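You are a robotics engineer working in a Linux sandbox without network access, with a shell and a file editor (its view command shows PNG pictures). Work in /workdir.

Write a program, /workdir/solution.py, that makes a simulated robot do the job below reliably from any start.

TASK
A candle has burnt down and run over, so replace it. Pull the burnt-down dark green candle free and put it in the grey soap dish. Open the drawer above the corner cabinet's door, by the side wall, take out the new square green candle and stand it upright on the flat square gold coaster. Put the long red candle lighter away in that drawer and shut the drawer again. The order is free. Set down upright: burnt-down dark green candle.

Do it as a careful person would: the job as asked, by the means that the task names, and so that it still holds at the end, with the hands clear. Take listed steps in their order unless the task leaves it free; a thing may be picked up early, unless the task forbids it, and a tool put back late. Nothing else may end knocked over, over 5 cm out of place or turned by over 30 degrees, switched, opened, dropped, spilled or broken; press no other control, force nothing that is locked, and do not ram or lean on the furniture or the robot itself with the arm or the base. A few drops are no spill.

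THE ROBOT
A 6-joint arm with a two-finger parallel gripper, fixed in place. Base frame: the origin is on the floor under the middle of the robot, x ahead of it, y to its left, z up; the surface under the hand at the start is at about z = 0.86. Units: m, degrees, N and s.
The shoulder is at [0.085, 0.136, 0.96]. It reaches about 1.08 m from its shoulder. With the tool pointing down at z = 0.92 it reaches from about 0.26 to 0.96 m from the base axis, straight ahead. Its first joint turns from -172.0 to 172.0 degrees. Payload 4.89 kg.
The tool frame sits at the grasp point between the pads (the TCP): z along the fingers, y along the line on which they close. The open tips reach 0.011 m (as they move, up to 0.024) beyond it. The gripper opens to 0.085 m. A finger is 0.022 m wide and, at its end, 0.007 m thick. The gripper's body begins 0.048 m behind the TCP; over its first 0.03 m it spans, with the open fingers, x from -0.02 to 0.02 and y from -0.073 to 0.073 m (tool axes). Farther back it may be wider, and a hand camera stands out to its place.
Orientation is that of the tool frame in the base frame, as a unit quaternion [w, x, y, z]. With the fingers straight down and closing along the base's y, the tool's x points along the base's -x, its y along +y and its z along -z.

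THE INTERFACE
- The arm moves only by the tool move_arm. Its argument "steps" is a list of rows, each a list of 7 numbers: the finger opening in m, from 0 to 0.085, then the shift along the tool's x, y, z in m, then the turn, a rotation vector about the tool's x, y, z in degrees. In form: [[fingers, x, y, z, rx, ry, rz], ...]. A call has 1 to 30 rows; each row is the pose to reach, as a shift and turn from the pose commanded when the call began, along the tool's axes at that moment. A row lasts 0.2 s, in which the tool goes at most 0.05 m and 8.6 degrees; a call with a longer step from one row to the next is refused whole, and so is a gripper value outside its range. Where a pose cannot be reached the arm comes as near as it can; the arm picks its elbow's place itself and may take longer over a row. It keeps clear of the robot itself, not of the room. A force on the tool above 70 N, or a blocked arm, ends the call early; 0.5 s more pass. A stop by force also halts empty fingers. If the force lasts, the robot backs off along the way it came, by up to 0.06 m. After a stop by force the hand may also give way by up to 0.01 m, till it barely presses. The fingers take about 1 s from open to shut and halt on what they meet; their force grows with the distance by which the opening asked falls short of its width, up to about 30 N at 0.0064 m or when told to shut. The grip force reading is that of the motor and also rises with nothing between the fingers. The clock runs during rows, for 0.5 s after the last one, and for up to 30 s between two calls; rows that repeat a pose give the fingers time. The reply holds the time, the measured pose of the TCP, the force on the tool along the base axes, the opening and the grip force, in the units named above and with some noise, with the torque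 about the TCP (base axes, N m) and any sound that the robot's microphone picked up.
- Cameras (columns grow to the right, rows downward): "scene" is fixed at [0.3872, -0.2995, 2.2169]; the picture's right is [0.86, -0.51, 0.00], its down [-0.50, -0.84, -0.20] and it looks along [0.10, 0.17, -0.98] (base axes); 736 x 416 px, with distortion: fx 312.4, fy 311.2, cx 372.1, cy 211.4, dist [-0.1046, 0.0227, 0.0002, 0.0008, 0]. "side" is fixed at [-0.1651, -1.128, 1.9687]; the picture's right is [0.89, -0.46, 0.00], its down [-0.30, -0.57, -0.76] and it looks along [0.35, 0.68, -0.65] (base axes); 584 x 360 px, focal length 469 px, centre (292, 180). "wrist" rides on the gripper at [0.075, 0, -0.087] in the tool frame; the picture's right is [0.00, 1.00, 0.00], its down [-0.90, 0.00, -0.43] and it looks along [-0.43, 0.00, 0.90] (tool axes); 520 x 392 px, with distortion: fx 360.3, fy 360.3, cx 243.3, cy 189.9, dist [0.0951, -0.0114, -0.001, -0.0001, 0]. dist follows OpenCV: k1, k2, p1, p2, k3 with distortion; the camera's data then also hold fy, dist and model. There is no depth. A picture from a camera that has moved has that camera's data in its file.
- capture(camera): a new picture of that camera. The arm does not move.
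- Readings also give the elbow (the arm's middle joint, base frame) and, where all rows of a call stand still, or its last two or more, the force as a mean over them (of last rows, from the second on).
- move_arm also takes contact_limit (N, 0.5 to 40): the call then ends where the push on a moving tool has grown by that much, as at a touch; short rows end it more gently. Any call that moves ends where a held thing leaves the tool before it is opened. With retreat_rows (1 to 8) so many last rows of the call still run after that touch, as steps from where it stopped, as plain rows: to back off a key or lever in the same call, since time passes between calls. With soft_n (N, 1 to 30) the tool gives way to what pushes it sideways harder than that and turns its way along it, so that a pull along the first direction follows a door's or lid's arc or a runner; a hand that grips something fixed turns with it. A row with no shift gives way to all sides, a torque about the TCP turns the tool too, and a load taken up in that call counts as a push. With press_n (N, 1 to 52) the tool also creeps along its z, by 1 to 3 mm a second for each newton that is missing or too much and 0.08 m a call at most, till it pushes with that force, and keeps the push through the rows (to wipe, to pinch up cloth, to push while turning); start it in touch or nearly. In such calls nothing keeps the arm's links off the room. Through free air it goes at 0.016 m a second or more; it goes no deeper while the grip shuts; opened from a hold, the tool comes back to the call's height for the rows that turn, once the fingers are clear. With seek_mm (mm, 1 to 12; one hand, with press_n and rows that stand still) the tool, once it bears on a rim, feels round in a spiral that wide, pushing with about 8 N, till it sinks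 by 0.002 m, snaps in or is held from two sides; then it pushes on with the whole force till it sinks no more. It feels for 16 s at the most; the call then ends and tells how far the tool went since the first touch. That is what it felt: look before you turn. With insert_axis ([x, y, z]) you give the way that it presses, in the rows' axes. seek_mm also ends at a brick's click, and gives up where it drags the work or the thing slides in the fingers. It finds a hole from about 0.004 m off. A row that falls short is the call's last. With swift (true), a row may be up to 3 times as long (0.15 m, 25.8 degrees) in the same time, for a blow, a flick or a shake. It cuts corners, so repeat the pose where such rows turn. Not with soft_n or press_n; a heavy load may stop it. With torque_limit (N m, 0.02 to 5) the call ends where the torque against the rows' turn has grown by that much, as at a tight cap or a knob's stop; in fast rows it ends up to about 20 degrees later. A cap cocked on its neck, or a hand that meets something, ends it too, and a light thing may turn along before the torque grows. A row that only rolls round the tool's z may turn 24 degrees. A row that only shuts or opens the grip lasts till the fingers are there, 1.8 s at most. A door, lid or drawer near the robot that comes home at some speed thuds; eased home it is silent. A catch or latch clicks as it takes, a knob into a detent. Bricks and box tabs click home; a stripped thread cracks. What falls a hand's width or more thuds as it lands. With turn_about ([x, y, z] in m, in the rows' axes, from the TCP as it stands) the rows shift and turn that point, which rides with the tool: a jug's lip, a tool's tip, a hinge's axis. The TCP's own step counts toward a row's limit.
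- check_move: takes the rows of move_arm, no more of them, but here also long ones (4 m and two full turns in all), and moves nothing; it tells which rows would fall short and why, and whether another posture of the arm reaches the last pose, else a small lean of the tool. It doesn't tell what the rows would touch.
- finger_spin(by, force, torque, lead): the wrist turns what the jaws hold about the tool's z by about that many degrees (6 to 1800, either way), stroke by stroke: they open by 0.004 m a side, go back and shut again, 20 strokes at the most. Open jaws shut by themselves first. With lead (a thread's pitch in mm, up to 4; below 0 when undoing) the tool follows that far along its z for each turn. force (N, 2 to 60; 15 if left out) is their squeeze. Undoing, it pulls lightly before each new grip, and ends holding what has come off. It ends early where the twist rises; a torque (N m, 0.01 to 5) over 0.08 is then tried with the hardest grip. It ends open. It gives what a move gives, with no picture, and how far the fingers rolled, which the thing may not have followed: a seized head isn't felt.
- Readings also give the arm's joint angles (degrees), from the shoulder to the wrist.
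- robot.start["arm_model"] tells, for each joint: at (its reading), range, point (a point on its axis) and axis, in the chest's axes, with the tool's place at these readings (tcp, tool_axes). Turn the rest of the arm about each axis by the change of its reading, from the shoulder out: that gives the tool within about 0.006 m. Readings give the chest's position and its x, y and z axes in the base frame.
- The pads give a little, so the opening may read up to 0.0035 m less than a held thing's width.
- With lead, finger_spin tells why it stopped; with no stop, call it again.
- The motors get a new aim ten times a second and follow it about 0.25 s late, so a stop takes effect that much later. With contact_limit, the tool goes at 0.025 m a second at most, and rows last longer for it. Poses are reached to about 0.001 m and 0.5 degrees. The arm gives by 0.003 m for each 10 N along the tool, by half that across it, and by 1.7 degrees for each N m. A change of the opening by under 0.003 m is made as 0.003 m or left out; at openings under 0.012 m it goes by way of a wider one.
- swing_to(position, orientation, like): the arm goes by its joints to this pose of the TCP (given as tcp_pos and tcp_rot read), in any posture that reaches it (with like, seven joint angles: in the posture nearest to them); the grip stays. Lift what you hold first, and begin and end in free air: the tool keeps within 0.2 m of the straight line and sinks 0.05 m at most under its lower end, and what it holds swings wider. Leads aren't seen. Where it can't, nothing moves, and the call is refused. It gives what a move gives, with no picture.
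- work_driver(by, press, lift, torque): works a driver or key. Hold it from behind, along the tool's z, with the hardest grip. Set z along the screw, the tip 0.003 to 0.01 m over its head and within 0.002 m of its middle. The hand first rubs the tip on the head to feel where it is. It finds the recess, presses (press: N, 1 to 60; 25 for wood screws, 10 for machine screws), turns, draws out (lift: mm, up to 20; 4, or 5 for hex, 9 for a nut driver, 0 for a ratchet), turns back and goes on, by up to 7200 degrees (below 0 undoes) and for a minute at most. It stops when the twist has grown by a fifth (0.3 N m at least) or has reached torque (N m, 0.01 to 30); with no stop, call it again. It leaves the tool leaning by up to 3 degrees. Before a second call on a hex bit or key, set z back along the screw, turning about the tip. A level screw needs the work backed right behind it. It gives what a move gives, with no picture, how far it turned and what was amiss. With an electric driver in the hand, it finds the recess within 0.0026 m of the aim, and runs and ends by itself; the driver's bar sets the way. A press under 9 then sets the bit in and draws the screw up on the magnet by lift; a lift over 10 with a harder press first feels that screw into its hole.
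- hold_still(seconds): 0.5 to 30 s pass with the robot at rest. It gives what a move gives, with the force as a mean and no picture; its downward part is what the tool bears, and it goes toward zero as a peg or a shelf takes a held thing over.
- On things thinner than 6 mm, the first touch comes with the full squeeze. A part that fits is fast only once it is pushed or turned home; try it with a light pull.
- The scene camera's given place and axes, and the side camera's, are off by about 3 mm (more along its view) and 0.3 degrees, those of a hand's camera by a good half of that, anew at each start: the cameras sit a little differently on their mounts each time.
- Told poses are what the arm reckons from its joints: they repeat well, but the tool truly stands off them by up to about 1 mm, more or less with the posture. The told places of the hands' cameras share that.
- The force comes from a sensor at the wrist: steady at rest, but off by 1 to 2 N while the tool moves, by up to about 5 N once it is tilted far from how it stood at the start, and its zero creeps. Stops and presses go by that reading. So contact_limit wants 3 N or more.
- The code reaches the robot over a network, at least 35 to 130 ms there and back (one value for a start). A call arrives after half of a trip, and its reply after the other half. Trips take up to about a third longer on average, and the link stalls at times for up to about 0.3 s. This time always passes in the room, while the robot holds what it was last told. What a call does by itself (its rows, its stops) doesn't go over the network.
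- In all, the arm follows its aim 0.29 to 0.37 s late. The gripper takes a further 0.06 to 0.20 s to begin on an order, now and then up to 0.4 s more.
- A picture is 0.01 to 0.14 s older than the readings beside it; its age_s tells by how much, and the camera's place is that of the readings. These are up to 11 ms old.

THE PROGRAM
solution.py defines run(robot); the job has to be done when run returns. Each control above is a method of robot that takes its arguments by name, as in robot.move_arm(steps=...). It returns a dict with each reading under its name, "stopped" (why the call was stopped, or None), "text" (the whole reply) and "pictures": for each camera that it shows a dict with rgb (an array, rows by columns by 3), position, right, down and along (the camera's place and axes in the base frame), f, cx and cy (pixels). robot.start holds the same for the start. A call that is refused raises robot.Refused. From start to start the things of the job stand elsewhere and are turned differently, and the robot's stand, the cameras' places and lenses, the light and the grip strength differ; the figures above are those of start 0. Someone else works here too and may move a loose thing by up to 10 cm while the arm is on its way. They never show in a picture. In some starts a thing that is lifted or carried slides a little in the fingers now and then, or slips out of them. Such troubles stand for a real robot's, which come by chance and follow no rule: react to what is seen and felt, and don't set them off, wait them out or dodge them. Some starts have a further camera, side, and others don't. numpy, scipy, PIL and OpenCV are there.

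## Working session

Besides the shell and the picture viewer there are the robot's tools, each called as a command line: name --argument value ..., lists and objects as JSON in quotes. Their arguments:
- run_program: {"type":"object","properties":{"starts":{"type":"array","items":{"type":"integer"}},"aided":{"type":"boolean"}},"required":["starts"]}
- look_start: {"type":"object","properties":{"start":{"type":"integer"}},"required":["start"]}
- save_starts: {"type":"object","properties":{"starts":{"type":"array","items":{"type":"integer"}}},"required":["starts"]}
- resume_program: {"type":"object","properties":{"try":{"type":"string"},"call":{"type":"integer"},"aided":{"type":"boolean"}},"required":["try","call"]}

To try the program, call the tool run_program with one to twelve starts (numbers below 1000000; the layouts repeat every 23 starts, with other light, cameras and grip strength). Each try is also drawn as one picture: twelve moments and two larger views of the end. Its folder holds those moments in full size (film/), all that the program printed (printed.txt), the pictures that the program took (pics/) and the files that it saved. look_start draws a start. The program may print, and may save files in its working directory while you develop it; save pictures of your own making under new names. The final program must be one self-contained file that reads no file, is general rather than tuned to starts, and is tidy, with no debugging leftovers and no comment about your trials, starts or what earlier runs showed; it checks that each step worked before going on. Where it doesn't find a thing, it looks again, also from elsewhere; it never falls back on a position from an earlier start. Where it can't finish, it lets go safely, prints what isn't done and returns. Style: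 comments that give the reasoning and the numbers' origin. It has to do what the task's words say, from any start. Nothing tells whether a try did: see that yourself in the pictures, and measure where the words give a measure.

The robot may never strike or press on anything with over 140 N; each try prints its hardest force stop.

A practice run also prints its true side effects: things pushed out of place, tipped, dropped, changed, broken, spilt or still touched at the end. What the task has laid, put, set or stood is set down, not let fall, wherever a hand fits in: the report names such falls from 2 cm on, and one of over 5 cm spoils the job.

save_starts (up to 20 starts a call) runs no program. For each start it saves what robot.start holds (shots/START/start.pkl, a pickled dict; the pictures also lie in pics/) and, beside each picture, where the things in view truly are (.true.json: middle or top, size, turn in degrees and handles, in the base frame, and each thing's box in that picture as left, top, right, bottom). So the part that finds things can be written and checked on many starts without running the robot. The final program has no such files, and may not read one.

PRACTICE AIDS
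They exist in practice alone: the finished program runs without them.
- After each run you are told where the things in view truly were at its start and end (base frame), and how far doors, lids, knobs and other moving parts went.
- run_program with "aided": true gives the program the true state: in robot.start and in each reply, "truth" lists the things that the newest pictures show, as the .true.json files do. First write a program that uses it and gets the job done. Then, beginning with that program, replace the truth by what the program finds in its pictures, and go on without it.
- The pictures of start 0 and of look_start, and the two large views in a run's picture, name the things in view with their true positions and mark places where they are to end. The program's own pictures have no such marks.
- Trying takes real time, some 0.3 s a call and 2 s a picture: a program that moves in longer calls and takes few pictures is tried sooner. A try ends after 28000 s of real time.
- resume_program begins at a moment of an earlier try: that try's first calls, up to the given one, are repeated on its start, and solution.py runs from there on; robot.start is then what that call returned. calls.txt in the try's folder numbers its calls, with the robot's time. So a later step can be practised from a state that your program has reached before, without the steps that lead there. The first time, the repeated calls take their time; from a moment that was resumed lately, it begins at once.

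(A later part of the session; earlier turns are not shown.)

```bash
cd /workdir && ls && cat build.sh && wc -l src/*.py && cat src/e_job.py
```

```text
aided_v1.py
base.py
build.sh
cam.py
ev.py
final.py
kin.py
mkexp.sh
mock.py
mock2.py
mont.py
old
pics
res.py
runs
shots
solution.py
src
start0
summ.py
t1.py
t10.py
t11.py
t12.py
t13.py
t2.py
t3.py
t4.py
t5.py
t6.py
t7.py
t8.py
t9.py
ut.py
v
#!/bin/sh
cd /workdir; cat src/a_geom.py src/c_see.py src/d_room.py src/b_hand.py src/e_job.py > final.py
if [ "$1" = final ]; then cp final.py solution.py; else cat final.py src/z_dev.py > solution.py; fi
python3 -c "import runpy; runpy.run_path('/workdir/solution.py')"
  117 src/a_geom.py
  171 src/aided.py
   47 src/aided_head.py
  129 src/b_hand.py
  175 src/c_see.py
  140 src/d_room.py
  432 src/e_job.py
   19 src/exp.py
   21 src/x1.py
   16 src/x2.py
   16 src/x3.py
   39 src/z_dev.py
   17 src/z_log.py
    3 src/z_model.py
 1342 total


CLEAR = 1.07  # at this height the fingertips and what they hold pass over the bottles, which reach 1.015
CARRY = 1.0  # over the counter's front half, where nothing is tall, a thing is carried lower
PULL = 0.40  # drawn out this far, the drawer has room for the hand behind the things in it
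ON_COASTER, IN_DISH = TOP + 0.002, TOP + 0.009  # heights at which a candle's foot comes to rest
TRIES = 5


class Job:
    """The steps of the job. Each raises Trouble unless its own check shows that it worked."""

    def __init__(self, robot):
        self.hand = Hand(robot)
        self.arm, self.room = self.hand.arm, None
        self.last = {}  # where each thing was last seen or held
        self.coaster = self.strip = None

    # Getting about

    def go(self, p, R):
        """Up, across and down to a pose. The hand turns only over the free front of the counter, off the wall."""
        hand, room = self.hand, self.room
        wrist = self.arm.joints(p, R)[5]

        def way_out(point):
            u, v, z = room.local(point)
            height = CARRY if hand.load and v < CROWDED else CLEAR
            return [at_height(point, max(z, height)), room.at(min(u, 0.0), min(v, CROWDED - 0.06), height)]

        if np.linalg.norm((p - hand.p)[:2]) < 0.1 and abs(wrist - hand.q[5]) < 30:
            leave, arrive = ([at_height(point, max(p[2], hand.p[2]))] for point in (hand.p, p))
        else:
            leave, arrive = way_out(hand.p), way_out(p)[::-1]
        hand.travel(*(self.arm.ease(point, hand.R, hand.q[5]) for point in leave),
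                    *(self.arm.ease(point, R, wrist) for point in arrive), (p, R))

    def go_near(self, point, p, R):
        """To a point on the way to the pose p, R, with the tool as near to R as the reach allows there."""
        self.go(*self.arm.ease(point, R, self.arm.joints(p, R)[5]))

    def view(self, point, overhead=False):
        """A wrist picture of a place from the travelling height; overhead, the camera looks straight down on it."""
        hand, room = self.hand, self.room
        u, v, z = room.local(point)
        point = room.at(min(u, WALL - 0.15), min(v, BACK - 0.11), z)  # the hand keeps off the walls
        if hand.load:  # it stays upright, and leaves only the picture's top clear
            best, roll, slant = hand.load.lean, hand.load.roll, 9
        else:
            best, roll, slant = (20, 180, 20) if overhead else (0, 0, 20)
            hand.opening = 0.085
        for lean, skew in itertools.product(sorted(range(-40, 45, 5), key=lambda a: abs(a - best)), (0, 10, -10)):
            R = tool(azimuth(point - self.arm.foot) + skew, lean, roll)
            p = aim(R, point, CLEAR, slant)
            if self.arm.solve(p, R) is not None:
                self.go(p, R)
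                return hand.look()
        raise Trouble("a place is out of sight")

    def choose(self, options, opening):
        """The best of (cost, p, R, ...) that the arm reaches: well clear of the furniture, with little to turn."""
        rated = []
        for option in options:
            cost, p, R = option[:3]
            q = self.arm.solve(p, R, elbow=12)
            if q is not None and self.arm.solve(p + 0.025 * UP, R, elbow=6) is not None:
                gap = self.room.clearance(hand_balls(p, R, opening)) if p[2] < TOP else 1
                if gap > 0:
                    rated.append((cost + 4000 * max(0.012 - gap, 0) + abs(q[5] - self.hand.q[5]) / 15, option))
        if not rated:
            raise Trouble("the hand cannot get at it")
        return min(rated, key=lambda r: r[0])[1][1:]

    # Finding things

    def park(self):
        """Off the counter, out of the scene camera's way, with the wrist camera facing the corner."""
        self.go(self.room.at(-0.05, -0.16, 1.1), tool(self.room.inward - 50))

    def survey(self):
        hand = self.hand
        scene = hand.look("scene")
        room = find_counter(scene) or find_counter(hand.look())
        if room is None:
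            raise Trouble("the counter was not found")
        wall = find_wall(scene, room)
        for along in (0.4, 0.5, 0.6):  # where the scene camera misses the wall, look for it along the edge
            if wall is None:
                hand.travel((room.at(along, -0.1, 1.1), tool(room.inward - 60, 15)))
                wall = find_wall(hand.look(), room)
        if wall is None:
            raise Trouble("the side wall was not found")
        self.room = Room(room.inward, room.at(wall - WALL, 0, 0))
        for along in (0, -0.05, 0.05):
            hand.travel((self.room.at(along, -0.15, 1.0), tool(room.inward)))
            picture = hand.look()
            room = refit_edge(picture, self.room) or self.room
            middle = find_handle(picture, room)
            if room is not self.room and middle is not None:
                self.room = Room(room.inward, room.at(middle, 0, 0))
                return
        raise Trouble("the drawer's handle was not found")

    def spot(self, thing, picture, point, reach):
        """The thing near a point, on the counter or in the drawer, whichever matches better."""
        room = self.room
        levels = [(TOP, room.on_counter)] + ([(FLOOR, room.in_drawer)] if thing in (LIGHTER, CANDLE) else [])
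        best = max((thing.search(picture, at_height(point, z), reach, ground) for z, ground in levels), key=lambda s: s.score)
        return thing.refine(picture, best) if best.score >= thing.least else None

    def hints(self, thing):
        """Places worth a look: round where it was last, where the scene camera sees it, then all over in turn."""
        room = self.room
        if thing in self.last:
            outward = heading(azimuth(self.last[thing] - self.arm.foot))
            yield from (self.last[thing] + shift * outward for shift in (0, -0.08, 0.08))
        if thing is COASTER:  # it lay under the burnt-down candle and is stuck there
            return
        if thing is CANDLE:
            yield room.at(0, FRONT + 0.13 - room.pulled, FLOOR)
        self.park()
        scene = self.hand.look("scene")
        if thing is STUB:
            yield from dark_lumps(scene, room)[:3]
        elif (rough := thing.search(scene, room.at(-0.4, 0.2, TOP), 0.6, room.on_front)).score >= thing.least:
            yield rough.foot
        yield from (room.at(u, 0.18, TOP) for u in (-0.65, -0.45, -0.25, 0.0))
        if thing in (LIGHTER, CANDLE):
            yield from (room.at(u, -0.17, FLOOR) for u in (0.08, -0.08))

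    def seek(self, thing):
        for place in self.hints(thing):
            seen = self.spot(thing, self.view(place, overhead=thing in (STUB, COASTER)), place, 0.16)
            if seen:
                self.last[thing] = seen.foot
                return seen
        raise Trouble(f"the {thing.name} was not found")

    def look_again(self, thing, seen, reach=0.13):
        """A new sighting from where the hand is, and whether it shows the thing still in its place."""
        now = self.spot(thing, self.hand.look(), seen.foot, reach)
        if now is None:
            raise Trouble(f"the {thing.name} is no longer where it was")
        self.last[thing] = now.foot
        return now, np.linalg.norm(now.foot - seen.foot) < 0.012 and abs(wrap(now.yaw - seen.yaw, thing.period)) < 10

    # Taking and setting down

    def reach_for(self, thing, grasps, opening):
        """Brings the open fingers round a thing, with a look at each stage on the way down in case it is moved."""
        hand, seen = self.hand, self.seek(thing)
        stages = [0.13, 0.07]  # the lower one still keeps the fingertips over the tallest thing's top
        for _ in range(8):
            p, R, *grasp = self.choose(grasps(seen), opening)
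            if not stages and abs(self.arm.joints(p, R)[5] - hand.q[5]) < 15:
                break
            hand.opening = opening
            self.go_near(p + (stages or [0.07])[0] * UP, p, R)
            seen, stays = self.look_again(thing, seen)
            stages = stages[1:] if stays else [0.13, 0.07]
        else:
            raise Trouble(f"the {thing.name} does not stay in one place")
        if not (hand.line(p + 0.025 * UP, R, contact_limit=8) and hand.line(p, R, contact_limit=8)):
            if hand.p[2] > p[2] + 0.005:
                raise Trouble(f"the fingers met something over the {thing.name}")
            hand.line(hand.p + 0.002 * UP)
        if thing.search(hand.look(), seen.foot, 0.008).score < thing.least:
            raise Trouble(f"the {thing.name} is not between the fingers")
        return seen, grasp

    def close_on(self, thing, width):
        if abs(self.hand.grip(0) - width) > 0.007:
            raise Trouble(f"the fingers shut to {self.hand.width:.3f} m, not on the {thing.name}")

    def lower(self, p, R, slack=0.02):
        """Lowers the load till it bears. It may have slid down in the fingers by up to `slack`."""
        hand = self.hand
        self.go(p + (slack + 0.015) * UP, R)
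        # Rows of 1.5 mm, since the arm stops 0.25 s late and stiffens by 3 N a millimetre.
        if hand.line(p - 0.007 * UP, R, step=0.0015, contact_limit=4):
            raise Trouble("nothing bore it where it was to stand")
        if hand.p[2] > p[2] + slack:
            raise Trouble("it met something on the way down")

    def leave(self, thing, place, is_right, height):
        """Lets go, rises by `height` and checks the result in a picture; failing that, in one from higher up."""
        hand = self.hand
        hand.release()
        self.last[thing] = place
        hand.rise(hand.p[2] + height)
        if not (is_right(hand.look()) or is_right(self.view(place, overhead=True))):
            raise Trouble(f"the {thing.name} has not come to rest as it should")

    # The steps

    def move_drawer(self, pulled):
        """Takes the bar between the fingers and slides the drawer along its runners."""
        hand, room = self.hand, self.room
        # Leaning 55 degrees keeps the hand under the slab; turned by over 10, the wrist would meet the robot's base.
        R = tool(room.inward, 55, 90) @ turn((0, 1, 0), -10)
        bar = room.at(0, -room.pulled, BAR)
        hand.opening = 0.045
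        self.go(room.at(-0.03, -room.pulled - 0.1, CARRY), tool(room.inward - 90, 10))
        hand.travel((bar - 0.09 * R[:, 2], R))
        hand.line(bar - 0.035 * R[:, 2], R)
        try:
            hand.line(bar, R, contact_limit=8)
            if not 0.006 < hand.grip(0) < 0.02:  # the bar reads 0.011
                raise Trouble("the fingers missed the drawer's handle")
            held, before = hand.p, room.pulled
            try:
                if pulled:
                    hand.line(held - (pulled - before) * room.v, step=0.02)
                else:  # the last of the way slowly, so that it comes home without a thud
                    hand.line(held + (before - 0.015) * room.v, step=0.02)
                    hand.line(held + (before + 0.006) * room.v, step=0.0015, contact_limit=12)
            finally:
                room.pulled = before - (hand.p - held) @ room.v
            if hand.width < 0.006 or abs(room.pulled - pulled) > (0.02 if pulled else 0.003):
                raise Trouble("the drawer did not go all the way")
        finally:
            hand.grip(0.045)
            hand.line(hand.p - 0.08 * R[:, 2])

    def open_drawer(self):
        self.move_drawer(PULL)

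    def shut_drawer(self):
        if self.room.pulled > 0.001:
            self.move_drawer(0)

    def stow_lighter(self):
        hand, room = self.hand, self.room

        def grasps(seen):  # across the middle of the red body, the fingertips 0.003 m over what it lies on
            for toward, lean in itertools.product((seen.yaw, seen.yaw + 180), (0, 10, -10, 20, -20)):
                yield abs(lean), seen.foot + (0.003 + tip(0.028) + abs(lean) * 1e-4) * UP, tool(toward, lean), lean

        if self.strip is None:
            self.strip = free_strip(self.view(room.at(0, FRONT + 0.16 - room.pulled, FLOOR)), room)
        if not hand.load:
            seen, (lean,) = self.reach_for(LIGHTER, grasps, 0.05)
            self.close_on(LIGHTER, 0.028)
            hand.load = Load(hand, seen.foot, LIGHTER.placed(seen.foot, seen.yaw), lean, 0)
        # The nozzle ends 0.165 m from the body's middle, so in the drawer's middle it fits either way round.
        goal = room.at(0, self.strip, FLOOR)
        p, R = self.choose([(0, *hand.load.pose(goal, room.inward + way)) for way in (90, -90)], 0.04)

        def lies_there(picture):
            now = self.spot(LIGHTER, picture, goal, 0.1)
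            return now and np.linalg.norm(now.foot - goal) < 0.04

        self.lower(p, R, slack=0.012)
        self.leave(LIGHTER, goal, lies_there, 0.18)

    def far_leans(self, faces, steepest=10):
        """Ways to hold a square thing with the camera on top, as (cost, azimuth, lean).

        The coaster is near the end of the arm's reach, so the fingers have to lean outward. The last joint
        stops 6 degrees short of this roll, so the jaws may have to meet the faces a little askew.
        """
        for face, skew, lean in itertools.product(faces, range(-12, 13, 2), range(steepest, 46, 2)):
            yield abs(skew) + 0.3 * lean, face + skew, lean

    def pull_stub(self):
        """Pulls the burnt-down candle straight up. If the wax holds better than the pads, loosens it instead."""
        hand = self.hand

        def grasps(seen):
            # Only its lowest 0.01 m has upright sides, so the fingers go down to 0.004 m over the counter.
            for cost, toward, lean in self.far_leans((seen.yaw + 90, seen.yaw - 90)):
                c, s = np.cos(np.radians(lean)), np.sin(np.radians(lean))
                p = seen.foot + (0.004 + tip(0.06) * c + 0.011 * s) * UP - (0.006 + 0.02 * s) * heading(seen.yaw + 90)
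                yield cost + 10 * (abs(wrap(toward - seen.yaw - 90)) > 90), p, tool(toward, lean, 180), lean

        seen, (lean,) = self.reach_for(STUB, grasps, 0.08)
        self.coaster = self.coaster or seen
        self.close_on(STUB, 0.061)
        held, foot = hand.p, at_height(seen.foot, max(seen.foot[2], ON_COASTER))
        for _ in range(15):  # each call adds about 5 N, and the hand stays put till the wax or the pads give
            hand.line(hand.p + 0.002 * UP)
            if hand.p[2] > held[2] + 0.004:
                break
        if hand.force[2] > -3.5 and hand.width > 0.059:
            foot = foot + hand.p - held
            corners = [(x, y, z) for x in (-0.031, 0.031) for y, z in ((0.031, 0), (0.029, 0.038), (-0.031, 0), (-0.026, 0.064))]
            hand.load = Load(hand, foot, foot + np.array(corners) @ turn(UP, seen.yaw).T, lean, 180)
            return
        # Its two tall corners are a lever: pushed sideways there, the wax cracks at about 15 N.
        hand.grip(0.08)
        hand.line(seen.foot + (held[2] - seen.foot[2] + 0.03) * UP - 0.023 * heading(seen.yaw + 90))
        hand.grip(0)
        held = hand.p
        for _ in range(20):
            hand.line(hand.p - 0.0012 * heading(seen.yaw))  # away from the wax that has run out beside it
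            if np.linalg.norm(hand.p - held) > 0.004 or np.linalg.norm(hand.force) > 35:
                break
        hand.line(held)
        hand.grip(0.08)

    def over_dish(self, dish):
        """The pose that stands the held candle in the dish; at best the jaws open along it, where there is room."""
        foot = at_height(dish.foot, IN_DISH)
        return self.choose([(abs(skew) + 40 * (side % 180 == 0), *self.hand.load.pose(foot, dish.yaw + side + skew))
                            for side in (90, -90, 0, 180) for skew in (0, 4, -4, 8, -8)], 0.07)

    def discard_stub(self):
        hand, room = self.hand, self.room
        dish = self.seek(DISH)
        for _ in range(3):
            if not hand.load:
                self.pull_stub()
        if not hand.load:
            raise Trouble("the burnt-down candle does not come free")
        p, R = self.over_dish(dish)
        self.go_near(aim(R, dish.foot, p[2] + 0.15, 9), p, R)
        dish, stays = self.look_again(DISH, dish)
        if not stays:
            raise Trouble("the soap dish has been moved")

        def confirm_dish():  # only its rim shows round the candle, but that tells whether it is still there
            if DISH.search(hand.look(), dish.foot, 0.006, room.on_counter, part=0.05).score < DISH.least:
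                raise Trouble("the soap dish is not under the candle")

        def stands_inside(picture):
            stub = STUB.find(picture, at_height(dish.foot, IN_DISH), 0.05)
            if stub is None:
                return False
            picture.hide(stub.foot + block(0.06, 0.06, 0, 0.04) @ turn(UP, stub.yaw).T)
            now = DISH.search(picture, dish.foot, 0.1, room.on_counter, part=0.2)
            return now.score >= DISH.least and np.all(abs(turn(UP, -now.yaw) @ (stub.foot - now.foot))[:2] < (0.03, 0.015))

        p, R = self.over_dish(dish)
        self.go(p + 0.035 * UP, R)
        confirm_dish()
        self.lower(p, R)
        confirm_dish()
        self.leave(STUB, dish.foot, stands_inside, 0.1)

    def over_coaster(self):
        """How the hand can hold a candle over the coaster, sides along its sides, as (p, R, azimuth, lean)."""
        foot, outward = self.coaster.foot, azimuth(self.coaster.foot - self.arm.foot)
        face = outward + wrap(self.coaster.yaw - outward, 90)
        return self.choose([(cost, foot + 0.06 * UP - 0.006 * heading(toward), tool(toward, lean, 180), toward, lean)
                            for cost, toward, lean in self.far_leans([face])], 0.07)

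    def take_candle(self):
        hand = self.hand
        if self.coaster is None:
            raise Trouble("the coaster was not found")
        if COASTER not in self.last:
            # Look at the bare coaster as the candle will be looked at, so that the camera's own error cancels.
            self.last[COASTER] = self.coaster.foot
            self.coaster = self.seek(COASTER)
            p, R, _, _ = self.over_coaster()
            self.go_near(p + 0.06 * UP, p, R)
            self.coaster, _ = self.look_again(COASTER, self.coaster)
        lean = self.over_coaster()[3]

        def grasps(seen):  # just over its middle, or higher where the drawer's walls are near; leaning as on the coaster
            for toward, skew, high in itertools.product(seen.yaw + np.arange(0, 360, 90), (0, 6, -6), (0, 0.01, 0.02)):
                p = seen.foot + (0.04 + high) * UP - 0.006 * heading(toward)
                yield abs(skew) + 400 * high, p, tool(toward + skew, lean, 180)

        seen, _ = self.reach_for(CANDLE, grasps, 0.08)
        self.close_on(CANDLE, 0.06)
        body = seen.foot + block(0.06, 0.06, -0.003, 0.07) @ turn(UP, azimuth(hand.R[:, 1])).T
        hand.load = Load(hand, seen.foot, body, lean, 180)

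    def stand_candle(self):
        if not self.hand.load:
            self.take_candle()
        foot = at_height(self.coaster.foot, ON_COASTER)

        def stands_there(picture):
            now = CANDLE.find(picture, foot, 0.05)
            return now and np.linalg.norm(now.foot - foot) < 0.007

        self.lower(*self.hand.load.pose(foot, self.over_coaster()[2]))
        self.leave(CANDLE, foot, stands_there, 0.08)

    # Carrying on after trouble

    def back_off(self, thing):
        """Comes up clear. Shut fingers that hold nothing known open first, so that they drag nothing along."""
        hand = self.hand
        if not hand.load and hand.opening == 0:
            if thing:  # it has fallen, or still stands, about under the hand
                self.last[thing] = at_height(hand.p, TOP if self.room.on_counter(hand.p) else FLOOR)
            hand.release()
        hand.rise(CARRY)

    def put_back(self):
        """Sets a thing that could not be placed down where it was taken from, or else on what lies below."""
        hand = self.hand
        with contextlib.suppress(Trouble):
            self.go(hand.load.taken[0] + 0.04 * UP, hand.load.taken[1])
        hand.line(at_height(hand.p, FLOOR), step=0.003, contact_limit=4)
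        hand.release()
        hand.rise(CARRY)

    def attempt(self, step, thing):
        """Runs a step till it works. Returns None, or why it was given up."""
        for _ in range(TRIES):
            try:
                return step()
            except Trouble as trouble:
                reason = str(trouble)
                print("Setback:", reason)
            with contextlib.suppress(Trouble):
                self.back_off(thing)
        if self.hand.load:
            with contextlib.suppress(Trouble):
                self.put_back()
        return reason


def run(robot):
    job, done = Job(robot), {None}
    for what, step, thing, needs in (
            ("find the drawer", job.survey, None, None),
            ("open the drawer", job.open_drawer, None, job.survey),
            ("put the lighter in the drawer", job.stow_lighter, LIGHTER, job.open_drawer),
            ("put the burnt-down candle in the soap dish", job.discard_stub, STUB, job.survey),
            ("stand the new candle on the coaster", job.stand_candle, CANDLE, job.open_drawer),
            ("shut the drawer", job.shut_drawer, None, job.survey),
            ("take the hand clear", job.park, None, job.survey)):
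        reason = job.attempt(step, thing) if needs in done else "an earlier step failed"
        if reason:
            print(f"Not done: {what} ({reason}).")
        else:
            done.add(step)
```

```bash
cd /workdir && cat src/a_geom.py src/b_hand.py
```

```text
import contextlib
import itertools

import cv2
import numpy as np
from scipy import ndimage, optimize, stats
from scipy.spatial.transform import Rotation

UP = np.array([0.0, 0.0, 1.0])


class Trouble(Exception):
    """A step did not work out; the message says why."""


def unit(v):
    v = np.asarray(v, float)
    return v / np.linalg.norm(v)


def heading(degrees):
    """The level unit vector at this azimuth."""
    a = np.radians(degrees)
    return np.array([np.cos(a), np.sin(a), 0.0])


def azimuth(v):
    return float(np.degrees(np.arctan2(v[1], v[0])))


def wrap(degrees, period=360.0):
    return (degrees + period / 2) % period - period / 2


def turn(axis, degrees):
    return Rotation.from_rotvec(unit(axis) * degrees, degrees=True).as_matrix()


def at_height(p, z):
    return np.array([p[0], p[1], z])


def tool(toward, lean=0.0, roll=0.0):
    """Tool axes with the fingers leaning from straight down toward an azimuth.

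    At roll 0 the jaws close level and the camera trails on the low side; at 180 it rides on top.
    """
    down = np.diag([-1.0, 1.0, -1.0])
    return turn(UP, toward) @ turn((0, 1, 0), -lean) @ down @ turn(UP, roll)


class Arm:
    """Closed-form kinematics of the arm in its elbow-up posture, sized from the robot's own model."""

    def __init__(self, start):
        model = start["arm_model"]
        real = [i for i, a in enumerate(model["axis"]) if np.linalg.norm(a) > 0.5]
        point, axis = np.array(model["point"])[real], np.array(model["axis"])[real]
        self.real, self.limits = real, np.array(model["range"])[real]
        self.foot = np.array(start["chest position"]) + point[0]
        side = unit(axis[1])
        flat = point - np.outer(point @ side, side)
        self.upper, self.fore = np.linalg.norm(flat[2] - flat[1]), np.linalg.norm(flat[3] - flat[2])
        self.offset = (point[5] - point[0]) @ side
        self.wrist = np.linalg.norm(flat[5] - flat[3] - ((flat[5] - flat[3]) @ axis[5]) * axis[5])
        self.hand = abs((np.array(model["tcp"]) - point[4]) @ axis[5])

    def joints(self, p, R):
        """Joint angles of a tool pose, whatever their limits; None where the arm is too short."""
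        z = R[:, 2]
        w = p - self.hand * z - self.foot
        radius = np.hypot(w[0], w[1])
        if radius <= self.offset:
            return None
        base = azimuth(w) - np.degrees(np.arcsin(self.offset / radius))
        out, side = heading(base), heading(base + 90)
        link = unit(np.cross(z, side))
        w = w - self.wrist * link
        r, h = w @ out, w[2]
        bend = (r * r + h * h - self.upper ** 2 - self.fore ** 2) / (2 * self.upper * self.fore)
        if abs(bend) > 1:
            return None
        elbow = np.arccos(bend)
        lift = np.arctan2(r, h) - np.arctan2(self.fore * np.sin(elbow), self.upper + self.fore * bend)
        pitch = lift + elbow + np.arctan2(link[2], link @ out)
        roll = np.arctan2(z @ np.cross(R[:, 0], link), -link @ R[:, 0])
        return np.r_[base, np.degrees([lift, elbow, pitch, np.arccos(z @ side), roll])]

    def solve(self, p, R, elbow=10.0):
        """Joint angles within the limits and with the elbow still bent by `elbow`, else None."""
        q = self.joints(p, R)
        if q is None or q[2] < elbow or np.any(q < self.limits[:, 0] + 1) or np.any(q > self.limits[:, 1] - 1):
            return None
        # The robot's own mast, as check_move reports it: turned left, the upper arm cannot lean back far.
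        if q[0] < -120 or q[1] < np.interp(q[0], [10, 35, 50, 90, 110], [-45, -20, -14, -8, 0]):
            return None
        return q

    def ease(self, p, R, wrist=0.0):
        """The pose with R leaned and turned as little as the reach needs, the last joint staying on the side of `wrist`."""
        across = np.cross(heading(azimuth(p - self.foot)), UP)
        for lean, swing in sorted(itertools.product(range(-40, 51, 2), range(-30, 31, 2)), key=lambda c: np.abs(c).sum()):
            eased = turn(across, lean) @ turn(UP, swing) @ R
            q = self.solve(p, eased, elbow=8)
            if q is not None and abs(q[5] - wrist) < 200:
                return p, eased
        raise Trouble("a place is out of reach")

    def pose(self, q):
        out, side = heading(q[0]), heading(q[0] + 90)
        a, b, c, d = np.radians([q[1], q[1] + q[2], q[3] - q[1] - q[2], q[4]])
        link = np.cos(c) * out + np.sin(c) * UP
        z = np.cos(d) * side + np.sin(d) * np.cross(side, link)
        x = turn(z, q[5]) @ -link
        p = (self.foot + (self.upper * np.sin(a) + self.fore * np.sin(b)) * out + self.offset * side
             + (self.upper * np.cos(a) + self.fore * np.cos(b)) * UP + self.wrist * link + self.hand * z)
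        return p, np.column_stack([x, np.cross(z, x), z])


def tip(opening):
    """How far the fingertips stand beyond the TCP; they swing forward as they shut."""
    return float(np.interp(opening, [0.03, 0.045, 0.06, 0.075, 0.085], [0.024, 0.0225, 0.0195, 0.015, 0.011]))


def hand_balls(p, R, opening):
    """Balls (x, y, z, radius) that fill the fingers, the gripper's body and the camera."""
    end, half = tip(opening), opening / 2
    finger = [(half + 0.003, end - d, 0.005) for d in (0.005, 0.015, 0.03)]
    finger += [(half + 0.018, end - 0.05, 0.013), (0.045 + 0.18 * opening, -0.08, 0.014), (0.02, -0.07, 0.02)]
    balls = [(x, side * y, z, r) for y, z, r in finger for side in (-1, 1) for x in (-0.006, 0.006)]
    balls += [(0, 0, z, 0.04) for z in np.arange(-0.11, -0.29, -0.025)]
    balls = np.array(balls + [(-0.04, 0, -0.102, 0.021), (0.08, 0, -0.1, 0.022)])
    return np.column_stack([p + balls[:, :3] @ R.T, balls[:, 3]])


def aim(R, point, height, slant):
    """TCP place at this height from which the wrist camera sees the point `slant` degrees off the tool's axis."""
    eye, ray = R @ (0.075, 0, -0.087), R @ turn((0, 1, 0), -slant) @ UP
    return point - eye - ray * (point[2] - height - eye[2]) / ray[2]


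class Load:
    """A thing in the fingers. With the tool at the same lean and roll it is upright, whichever way the tool faces."""

    def __init__(self, hand, foot, body, lean, roll):
        self.offset, self.body = hand.R.T @ (foot - hand.p), (body - hand.p) @ hand.R
        self.lean, self.roll, self.width, self.taken = lean, roll, hand.width, (hand.p, hand.R)

    def pose(self, foot, toward):
        R = tool(toward, self.lean, self.roll)
        return foot - R @ self.offset, R


class Hand:
    """Moves the tool along paths given in the base frame and keeps the latest readings."""

    def __init__(self, robot):
        self.robot, self.arm = robot, Arm(robot.start)
        self.opening, self.load = 0.085, None
        self.note(robot.start)

    def note(self, reply):
        w, x, y, z = reply["tcp_rot"]
        self.p, self.R = np.array(reply["tcp_pos"]), Rotation.from_quat([x, y, z, w]).as_matrix()
        self.q = np.array(reply["joint angles"])[self.arm.real]
        self.width, self.squeeze = reply["gripper_width"], reply["gripper_force"]
        self.force, self.stopped = np.array(reply["wrist_force"]), reply["stopped"]

    def send(self, rows, **options):
        try:
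            self.note(self.robot.move_arm(steps=[[float(x) for x in (self.opening, *row)] for row in rows], **options))
        except self.robot.Refused as refusal:
            raise Trouble(f"a move was refused: {refusal}")

    def follow(self, poses, **options):
        """Runs through the poses, one to a row. False if it ended at a touch that contact_limit asked for."""
        while poses:
            rows = []
            for p, R in poses[:30]:
                spin = Rotation.from_matrix(self.R.T @ R).as_rotvec(degrees=True)
                if rows and np.linalg.norm(spin) > 165:  # a rotation vector flips over at 180 degrees
                    break
                rows.append((*(self.R.T @ (p - self.p)), *spin))
            poses = poses[len(rows):]
            self.send(rows, **options)
            if self.load and (self.width < self.load.width - 0.015 or "left the tool" in (self.stopped or "")):
                self.load = None
                raise Trouble("it slipped out of the fingers")
            if self.stopped and "contact_limit" not in options:
                raise Trouble(f"the arm was stopped: {self.stopped}")
            if self.stopped:
                return False
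        return True

    def line(self, p, R=None, step=0.03, **options):
        R = self.R if R is None else R
        spin = Rotation.from_matrix(self.R.T @ R).as_rotvec()
        n = int(max(1, np.ceil(np.linalg.norm(p - self.p) / step), np.ceil(np.degrees(np.linalg.norm(spin)) / 5)))
        return self.follow([(self.p + (p - self.p) * k / n, self.R @ Rotation.from_rotvec(spin * k / n).as_matrix())
                            for k in range(1, n + 1)], **options)

    def travel(self, *stops):
        """Goes through the poses on straight lines, turning as the joints do so that the wrist never unwinds."""
        fine, p0, q0 = [], self.p, self.q
        for p1, R1 in stops:
            q1 = self.arm.solve(p1, R1, elbow=4)
            if q1 is None:
                raise Trouble("a place is out of reach")
            for t in np.linspace(0, 1, 201)[1:]:
                swung, R = self.arm.pose(q0 + (q1 - q0) * t)
                straight = p0 + (p1 - p0) * t
                # Where the line leaves the arm's reach, keep as near to it as the reach allows.
                share = next((s for s in np.linspace(0, 1, 21)
                              if self.arm.solve(straight + (swung - straight) * s, R, elbow=4) is not None), 1)
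                fine.append((straight + (swung - straight) * share, R))
            p0, q0 = p1, q1
        poses, p, R = [], self.p, self.R
        for (p1, R1), (p2, R2) in zip(fine, fine[1:]):  # rows of 0.04 m and 7 degrees, inside the robot's limits
            if np.linalg.norm(p2 - p) > 0.04 or np.trace(R.T @ R2) < 1 + 2 * np.cos(np.radians(7)):
                p, R = p1, R1
                poses.append((p, R))
        self.follow(poses + [fine[-1]])
        if np.linalg.norm(self.p - p0) > 0.01:
            raise Trouble("the arm fell short of a place")

    def rise(self, height):
        if self.p[2] < height - 0.005:
            self.travel(self.arm.ease(at_height(self.p, height), self.R, self.q[5]))

    def grip(self, opening):
        self.opening = opening
        self.send([np.zeros(6)] * 2)
        return self.width

    def release(self):
        """Opens by 0.005 m a side: enough to come away freely, and little enough for tight places."""
        self.load = None
        self.grip(min(self.width + 0.01, 0.085))

    def look(self, camera="wrist"):
        """A new picture, with the fingers and what they hold marked as hiding the view."""
        end, half = tip(self.width) + 0.001, self.width / 2
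        finger = np.array([(x, half + y, z) for x in (-0.014, 0.014)
                           for y, z in ((-0.001, end), (0.009, end), (-0.001, -0.03), (0.045, -0.025))])
        shapes = [finger, finger * (1, -1, 1)] + ([self.load.body] if self.load else [])
        return Picture(self.robot.capture(camera=camera)["pictures"][camera], [self.p + s @ self.R.T for s in shapes])
```

```bash
cd /workdir && cat src/c_see.py src/d_room.py
```

```text
def ramp(x, low, high):
    return np.clip((x - low) / (high - low), 0, 1)


def block(length, width, low, high, corner=0.0):
    """Corner points of a box standing on the origin, its upright edges rounded by `corner`."""
    ring = [np.sign(heading(quarter + 45)) * (length / 2 - corner, width / 2 - corner, 0) + corner * heading(quarter + a)
            for quarter in (0, 90, 180, 270) for a in ((0, 30, 60, 90) if corner else (0,))]
    return np.array([at_height(p, z) for z in (low, high) for p in ring])


class Picture:
    """A camera's picture with its geometry, in logarithmic colour ratios, which exposure leaves alone."""

    def __init__(self, shot, hidden=()):
        self.eye = np.array(shot["position"], float)
        self.axes = np.array([shot["right"], shot["down"], shot["along"]], float)
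        self.focal, self.middle = np.array([shot["f"], shot.get("fy", shot["f"])]), np.array([shot["cx"], shot["cy"]])
        self.dist = np.array(shot.get("dist", np.zeros(5)), float)
        rgb = cv2.GaussianBlur(np.asarray(shot["rgb"], np.float32), (0, 0), 0.7) + 2
        self.light = np.log(rgb.mean(2))
        self.red, self.blue = np.log(rgb[..., 0] / rgb[..., 1]), np.log(rgb[..., 2] / rgb[..., 1])
        # Counter, walls, floor and drawer all have as much red as green, so the median is the colour cast.
        self.red -= np.median(self.red)
        self.clear = np.ones(self.light.shape, np.float32)
        for points in hidden:
            self.hide(points)
        self.olive = ramp(-self.blue, 0.28, 0.42) * ramp(-abs(self.red), -0.12, -0.07)
        # Lightness against the counter nearby, since its sheen varies over the picture.
        weight = cv2.GaussianBlur(self.olive * self.clear, (0, 0), 40)
        self.shade = self.light - (cv2.GaussianBlur(self.light * self.olive * self.clear, (0, 0), 40)
                                   + 1e-3 * np.median(self.light)) / (weight + 1e-3)

    def pixels(self, points):
        d = (np.asarray(points) - self.eye) @ self.axes.T
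        x, y = np.moveaxis(d[..., :2] / np.maximum(d[..., 2:], 1e-3), -1, 0)
        k1, k2, p1, p2, k3 = self.dist
        r2 = np.minimum(x * x + y * y, 2.5)  # the lens polynomial folds back far outside the picture
        radial = 1 + r2 * (k1 + r2 * (k2 + r2 * k3))
        return self.middle + self.focal * np.stack([x * radial + 2 * p1 * x * y + p2 * (r2 + 2 * x * x),
                                                    y * radial + 2 * p2 * x * y + p1 * (r2 + 2 * y * y)], -1)

    def outline(self, points):
        return cv2.convexHull(np.clip(self.pixels(points), -5e3, 5e3).astype(np.float32))[:, 0]

    def hide(self, points):
        cv2.fillConvexPoly(self.clear, self.outline(points).astype(np.int32), 0)

    @staticmethod
    def read(image, pixels):
        """Values of an image at an array of pixel places, 0 outside it."""
        at = np.clip(pixels, -9, 9e3).astype(np.float32).reshape(-1, pixels.shape[-2], 2)
        return cv2.remap(image.astype(np.float32), at, None, cv2.INTER_LINEAR).reshape(pixels.shape[:-1])

    def sample(self, image, points):
        return self.read(image, self.pixels(points))


def grid(centre, half, cell, toward=0.0):
    """Points of a level square; columns run along the azimuth `toward`, rows 90 degrees left of it."""
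    steps = np.arange(-round(half / cell), round(half / cell) + 1) * cell
    return centre + steps[None, :, None] * heading(toward) + steps[:, None, None] * heading(toward + 90)


class Sighting:
    """Where a thing stands: the middle of its foot, its azimuth and how well it matched, from 0 to 1."""

    def __init__(self, foot, yaw, score):
        self.foot, self.yaw, self.score = foot, yaw, score


class Thing:
    """A convex shape of known size in a known colour; `period` is the turn after which it looks the same."""

    def __init__(self, name, points, colour, period, least):
        self.name, self.points, self.colour, self.period, self.least = name, points, colour, period, least

    def placed(self, foot, yaw):
        return foot + self.points @ turn(UP, yaw).T

    def search(self, picture, around, reach, ground=None, part=0.75):
        """Best match on a plan of the picture: the colour inside the shape less that in a ring round it."""
        cell, ring = max(0.003, reach / 130), 0.012
        size = np.linalg.norm(self.points[:, :2], axis=1).max() + ring
        plan = grid(around + UP * self.points[:, 2].max(), reach + size, cell)
        allowed = np.ones(plan.shape[:2], np.float32) if ground is None else ground(plan).astype(np.float32)
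        seen = picture.sample(picture.clear, plan) * allowed
        colour = picture.sample(self.colour(picture), plan) * seen
        near = allowed * (np.linalg.norm((plan - around)[..., :2], axis=2) <= reach)
        n, best = int(size / cell) + 1, Sighting(around, 0.0, 0.0)
        disc = cv2.getStructuringElement(cv2.MORPH_ELLIPSE, (2 * round(ring / cell) + 1,) * 2)
        for yaw in range(0, self.period, 6):
            inner = np.zeros((2 * n + 1, 2 * n + 1), np.float32)
            corners = np.round((self.placed(0, yaw)[:, :2] / cell + n) * 16).astype(np.int32)
            cv2.fillConvexPoly(inner, cv2.convexHull(corners), 1, shift=4)
            outer = cv2.dilate(inner, disc) - inner
            (a, sa), (b, sb) = ([cv2.filter2D(m, -1, k / k.sum()) for m in (colour, seen)] for k in (inner, outer))
            # Where less than `part` of it is in view the match counts for less.
            score = (a / np.maximum(sa, part) - (b + 1e-3) / (sb + 1e-3)) * near
            i = np.unravel_index(score.argmax(), score.shape)
            if score[i] > best.score:
                best = Sighting(at_height(plan[i], around[2]), float(yaw), float(score[i]))
        return best

    def contrast(self, picture, colour, points):
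        """Mean step of the colour across the outline that these corner points have in the picture."""
        hull = picture.outline(points)
        side = np.roll(hull, -1, 0) - hull
        length = np.linalg.norm(side, axis=1) + 1e-6
        along = (np.arange(120) + 0.5) / 120 * length.sum()
        k = np.minimum(np.searchsorted(np.cumsum(length), along), len(hull) - 1)
        tangent = side[k] / length[k, None]
        on = hull[k] + tangent * (along - (np.cumsum(length) - length)[k])[:, None]
        across = on + np.array([-1, -2.5, 1, 2.5])[:, None, None] * (tangent[:, ::-1] * (1, -1))
        value, seen = picture.read(colour, across), picture.read(picture.clear, across).min(0)
        return float(((value[0] + value[1] - value[2] - value[3]) / 2 * seen).mean())

    def refine(self, picture, rough):
        """Moves and turns the shape till it lies on what the picture shows."""
        colour = self.colour(picture)

        def moved(x):  # x: shift in mm and turn in degrees
            return rough.foot + (x[0] / 1e3, x[1] / 1e3, 0), rough.yaw + x[2]

        def misfit(x):
            return -self.contrast(picture, colour, self.placed(*moved(x)))

        tries = [np.array([x, y, a], float) for x in range(-6, 7, 2) for y in range(-6, 7, 2) for a in (-4, 0, 4)]
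        x = min(tries, key=misfit)
        x = optimize.minimize(misfit, x, method="Nelder-Mead", options=dict(
            initial_simplex=np.vstack([x, x + 1.5 * np.eye(3)]), xatol=0.1, fatol=1e-3)).x
        return Sighting(*moved(x), rough.score)

    def find(self, picture, around, reach, ground=None):
        rough = self.search(picture, around, reach, ground)
        return self.refine(picture, rough) if rough.score >= self.least else None


class Streaks(Thing):
    """A thing known by streaks of colour on it; its points are the streaks' ends, in pairs."""

    def search(self, picture, around, reach, ground=None):
        """Best match on a plan of the picture, judged by the faintest streak; broad patches do not count."""
        cell, best = 0.002, Sighting(around, 0.0, 0.0)
        plan = grid(around + UP * self.points[:, 2].mean(), reach + 0.03, cell)
        colour = picture.sample(self.colour(picture) * picture.clear, plan)
        broad = cv2.morphologyEx(colour, cv2.MORPH_OPEN, np.ones((7, 7)))
        thin = cv2.dilate(np.maximum(colour - cv2.dilate(broad, np.ones((11, 11))), 0), np.ones((3, 3)))
        near = (np.linalg.norm((plan - around)[..., :2], axis=2) <= reach) * (1 if ground is None else ground(plan))
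        for yaw in range(0, self.period, 6):
            ends = self.placed(0, yaw)[:, :2] / cell
            streaks = np.round(np.linspace(ends[::2], ends[1::2], 4, axis=1)).astype(int)
            score = near * np.min([sum(np.roll(thin, -at, (1, 0)) for at in streak) / 4 for streak in streaks], 0)
            i = np.unravel_index(score.argmax(), score.shape)
            if score[i] > best.score:
                best = Sighting(at_height(plan[i], around[2]), float(yaw), float(score[i]))
        return best

    def contrast(self, picture, colour, points):
        along = np.linspace(points[::2], points[1::2], 9)
        spread = along + 0.0015 * np.array([heading(a) for a in (0, 90, 180, 270)])[:, None, None]
        return float((picture.sample(colour, spread) * picture.sample(picture.clear, spread)).mean())


LIGHTER = Thing("lighter", block(0.116, 0.028, 0.006, 0.017, 0.004),
                lambda p: ramp(p.red, 0.08, 0.26) * ramp(p.blue, -0.5, -0.35), 180, 0.3)
DISH = Thing("soap dish", np.vstack([block(0.123, 0.088, 0.02, 0.024, 0.022), block(0.105, 0.07, 0, 0.001, 0.018)]),
             lambda p: ramp(p.blue, -0.4, -0.22) * ramp(-abs(p.red), -0.14, -0.08) * ramp(-p.shade, -1.0, -0.8), 180, 0.5)
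STUB = Streaks("burnt-down candle", np.array([[-8, 23, 26], [12, 23, 26], [-23, -8, 28], [-22, 10, 30], [24, -6, 26], [22, 14, 30]]) / 1e3,
               lambda p: ramp(p.red, 0.0, 0.2), 360, 0.6)
COASTER = Thing("coaster", block(0.064, 0.064, 0, 0.002), lambda p: ramp(p.shade, 0, 0.22) * ramp(-p.blue, 0.2, 0.35), 90, 0.55)
CANDLE = Thing("new candle", block(0.057, 0.057, 0.05, 0.07),
               lambda p: ramp(-p.red, 0.04, 0.12) * ramp(-p.blue, 0.12, 0.25), 90, 0.4)


# Sizes of the furniture, measured in wrist pictures and by touch. u and v are those of `Room`.
TOP = 0.86  # the counter's top
SLAB = 0.03  # its thickness
UPSTAND = 0.96  # top of the stone strip along the walls
EDGE = 0.014  # v of the counter's front edge
BACK = 0.68  # v of the strip along the back wall
WALL = 0.285  # u of the side wall
BAR = 0.756  # height of the drawer's handle
POST = 0.08  # u of the handle's posts, either way
INSIDE = 0.2155  # u of the drawer's inner sides, either way
FRONT = 0.068  # from the handle's bar to the drawer's inner front
FLOOR = 0.719  # the drawer's floor
SIDES, PANEL = 0.795, 0.825  # tops of the drawer's sides and of its front panel
CROWDED = 0.36  # v behind which bottles and other tall things stand


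class Room:
    """The furniture's frame: from the middle of the shut drawer's handle, u runs right and v into the counter."""

    def __init__(self, inward, origin):
        self.inward, self.origin, self.pulled = inward, origin, 0.0
        self.u, self.v = heading(inward - 90), heading(inward)

    def at(self, u, v, z):
        """Base-frame points; the coordinates may be arrays that broadcast."""
        return self.origin + np.multiply.outer(u, self.u) + np.multiply.outer(v, self.v) + np.multiply.outer(z, UP)

    def local(self, points):
        d = np.asarray(points) - self.origin
        return d @ self.u, d @ self.v, d[..., 2]

    def on_counter(self, points):
        u, v, _ = self.local(points)
        return (u < WALL - 0.02) & (v > EDGE) & (v < BACK)

    def on_front(self, points):
        return self.on_counter(points) & (self.local(points)[1] < CROWDED)

    def in_drawer(self, points):
        u, v, _ = self.local(points)
        return (abs(u) < INSIDE) & (v > FRONT - self.pulled) & (v < EDGE)

    def clearance(self, balls):
        """Least distance of balls (x, y, z, radius) from the counter, the wall with its switch and the open drawer."""
        front, outside = FRONT - self.pulled, INSIDE + 0.012
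        boxes = np.array([[-2, EDGE, 0, WALL, 1, TOP], [WALL - 0.035, -2, 0, 1, 2, 2],
                          [-0.25, front - 0.033, 0, 0.25, front - 0.012, PANEL],
                          [-outside, front - 0.012, 0, outside, front, SIDES],
                          [INSIDE, front, 0, outside, EDGE, SIDES], [-outside, front, 0, -INSIDE, EDGE, SIDES]])
        centres = np.stack(self.local(balls[:, :3]), -1)[:, None]
        gap = np.maximum(boxes[:, :3] - centres, centres - boxes[:, 3:])
        return (np.linalg.norm(np.maximum(gap, 0), axis=2) + np.minimum(gap.max(2), 0) - balls[:, 3:]).min()


def find_counter(picture):
    """A first Room, its origin at the edge before the robot: the olive top's longest straight side that faces it."""
    plan = grid(UP * TOP, 1.4, 0.006)
    seen = picture.sample(picture.clear, plan) > 0.99
    olive = ndimage.binary_opening(seen & (picture.sample(picture.olive, plan) > 0.5))
    labels, count = ndimage.label(olive)
    if not count:
        return None
    top = ndimage.binary_fill_holes(labels == 1 + np.bincount(labels.ravel())[1:].argmax())
    rim = top & ~ndimage.binary_erosion(top)
    angles = np.arange(0, 360, 0.5)
    depth = plan[rim] @ np.array([heading(a) for a in angles]).T
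    nearest = np.percentile(depth, 2, axis=0)
    real = ndimage.binary_erosion(seen, iterations=4)[rim]  # where the picture ends is no edge
    length = (abs(depth[real] - nearest) < 0.007).sum(0) * 0.006 * (nearest > 0.1)
    k = length.argmax()
    return Room(angles[k], (nearest[k] - EDGE) * heading(angles[k])) if length[k] > 0.25 else None


def find_wall(picture, room):
    """u of the side wall, where the olive stone ends with the top of its upstand; None if that is out of view."""
    u = np.arange(-1.0, 1.3, 0.004)
    plan = room.at(u[None, :], np.arange(0.05, 0.55, 0.005)[:, None], UPSTAND)
    seen = picture.sample(picture.clear, plan) > 0.99
    olive = ndimage.binary_opening(seen & (picture.sample(picture.olive, plan) > 0.5), np.ones((3, 3)))
    last = np.array([np.flatnonzero(row)[-1] if row.any() else 0 for row in olive])
    end = np.percentile(last, 90)
    flush = [k for row, k in enumerate(last) if 0 < k and abs(k - end) <= 3 and seen[row, k:k + 8].all()]
    return float(u[0] + 0.004 * np.median(flush)) if len(flush) >= 20 else None


def refit_edge(picture, room):
    """The Room set exactly by the slab's lower edge, seen from before the counter."""
    u, v = np.arange(-0.25, 0.25, 0.005), EDGE + np.arange(-0.06, 0.06, 0.0005)
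    plan = room.at(u[:, None], v[None, :], TOP - SLAB)
    seen = ndimage.binary_erosion(picture.sample(picture.clear, plan) > 0.99, np.ones((1, 13)))
    step = -ndimage.gaussian_filter1d(picture.sample(picture.blue, plan), 2, axis=1, order=1) * seen
    sharp = step.max(1) > max(0.01, 0.5 * np.percentile(step.max(1), 80))
    if sharp.sum() < 20:
        return None
    slope, middle = stats.theilslopes(v[step.argmax(1)][sharp], u[sharp], method="joint")[:2]
    return Room(room.inward + np.degrees(slope), room.at(0, middle - EDGE, 0))


def find_handle(picture, room):
    """u of the handle's middle. The bare steel hardly shows, but its two posts cross the front's level lines."""
    u, span = np.arange(-0.25, 0.25, 0.001), round(POST / 0.001)
    plan = room.at(u[:, None], np.arange(0.034, 0.054, 0.001)[None, :], BAR)
    seen = ndimage.binary_erosion(picture.sample(picture.clear, plan).min(1) > 0.99, iterations=5)
    light = picture.sample(picture.light, plan)
    odd = abs(light - ndimage.median_filter(light, (61, 1))).mean(1)
    post = ndimage.gaussian_filter1d(odd * seen, 4)
    pair = np.sqrt(post[:-2 * span] * post[2 * span:])
    k = pair.argmax()
    return float(u[k + span]) if pair[k] > 0.06 else None


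def dark_lumps(picture, room):
    """Places where the burnt-down candle may be, best first: dark green lumps with bare counter all round."""
    plan = room.at(np.arange(-1.0, WALL, 0.005)[None, :], np.arange(EDGE, BACK, 0.005)[:, None], TOP + 0.025)
    light, blue, olive = (picture.sample(m, plan) for m in (picture.light, picture.blue, picture.olive))
    darker, greyer = ndimage.median_filter(light, 25) - light, blue - ndimage.median_filter(blue, 25)
    # Shadows are as dark but more yellow than the stone, where the wax is less so; black things are not yellow at all.
    wax = ramp(darker, 0, 0.25) * ramp(greyer, -0.02, 0.08) * ramp(-blue, 0.1, 0.2)
    bare = olive * ramp(-abs(darker), -0.4, -0.2)
    r = np.hypot(*np.mgrid[-13:14, -13:14]) * 0.005
    inside, outside = (ndimage.convolve(m, k / k.sum(), mode="constant")
                       for m, k in ((wax, r < 0.03), (bare, abs(r - 0.055) < 0.01)))
    score = inside * outside ** 2
    peaks = (score == ndimage.maximum_filter(score, 21)) & (score > 0.04)
    return [at_height(p, TOP) for p in plan[peaks][np.argsort(-score[peaks])]]


def free_strip(picture, room):
    """v of a strip across the open drawer with nothing on it. Things show as edges; the shadows run along u."""
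    v = np.arange(FRONT + 0.005 - room.pulled, EDGE - 0.03, 0.002)
    plan = room.at(np.arange(-0.18, 0.18, 0.002)[None, :], v[:, None], FLOOR + 0.01)
    seen = ndimage.binary_erosion(picture.sample(picture.clear, plan) > 0.99, np.ones((1, 9)))
    edges = abs(ndimage.gaussian_filter(picture.sample(picture.light, plan), 1, order=(0, 1))) * seen
    busy = ndimage.maximum_filter1d(edges.max(1), 33)  # 0.066 m: the lighter between the opened fingers
    # The gripper's body, 0.073 m to either side, has to pass the counter's edge and the drawer's front.
    fits = (v < EDGE - 0.09) & (v > FRONT - room.pulled + 0.07)
    quiet = fits & (busy <= busy[fits].min() + 0.01)
    return float(v[ndimage.distance_transform_edt(quiet).argmax()])
```

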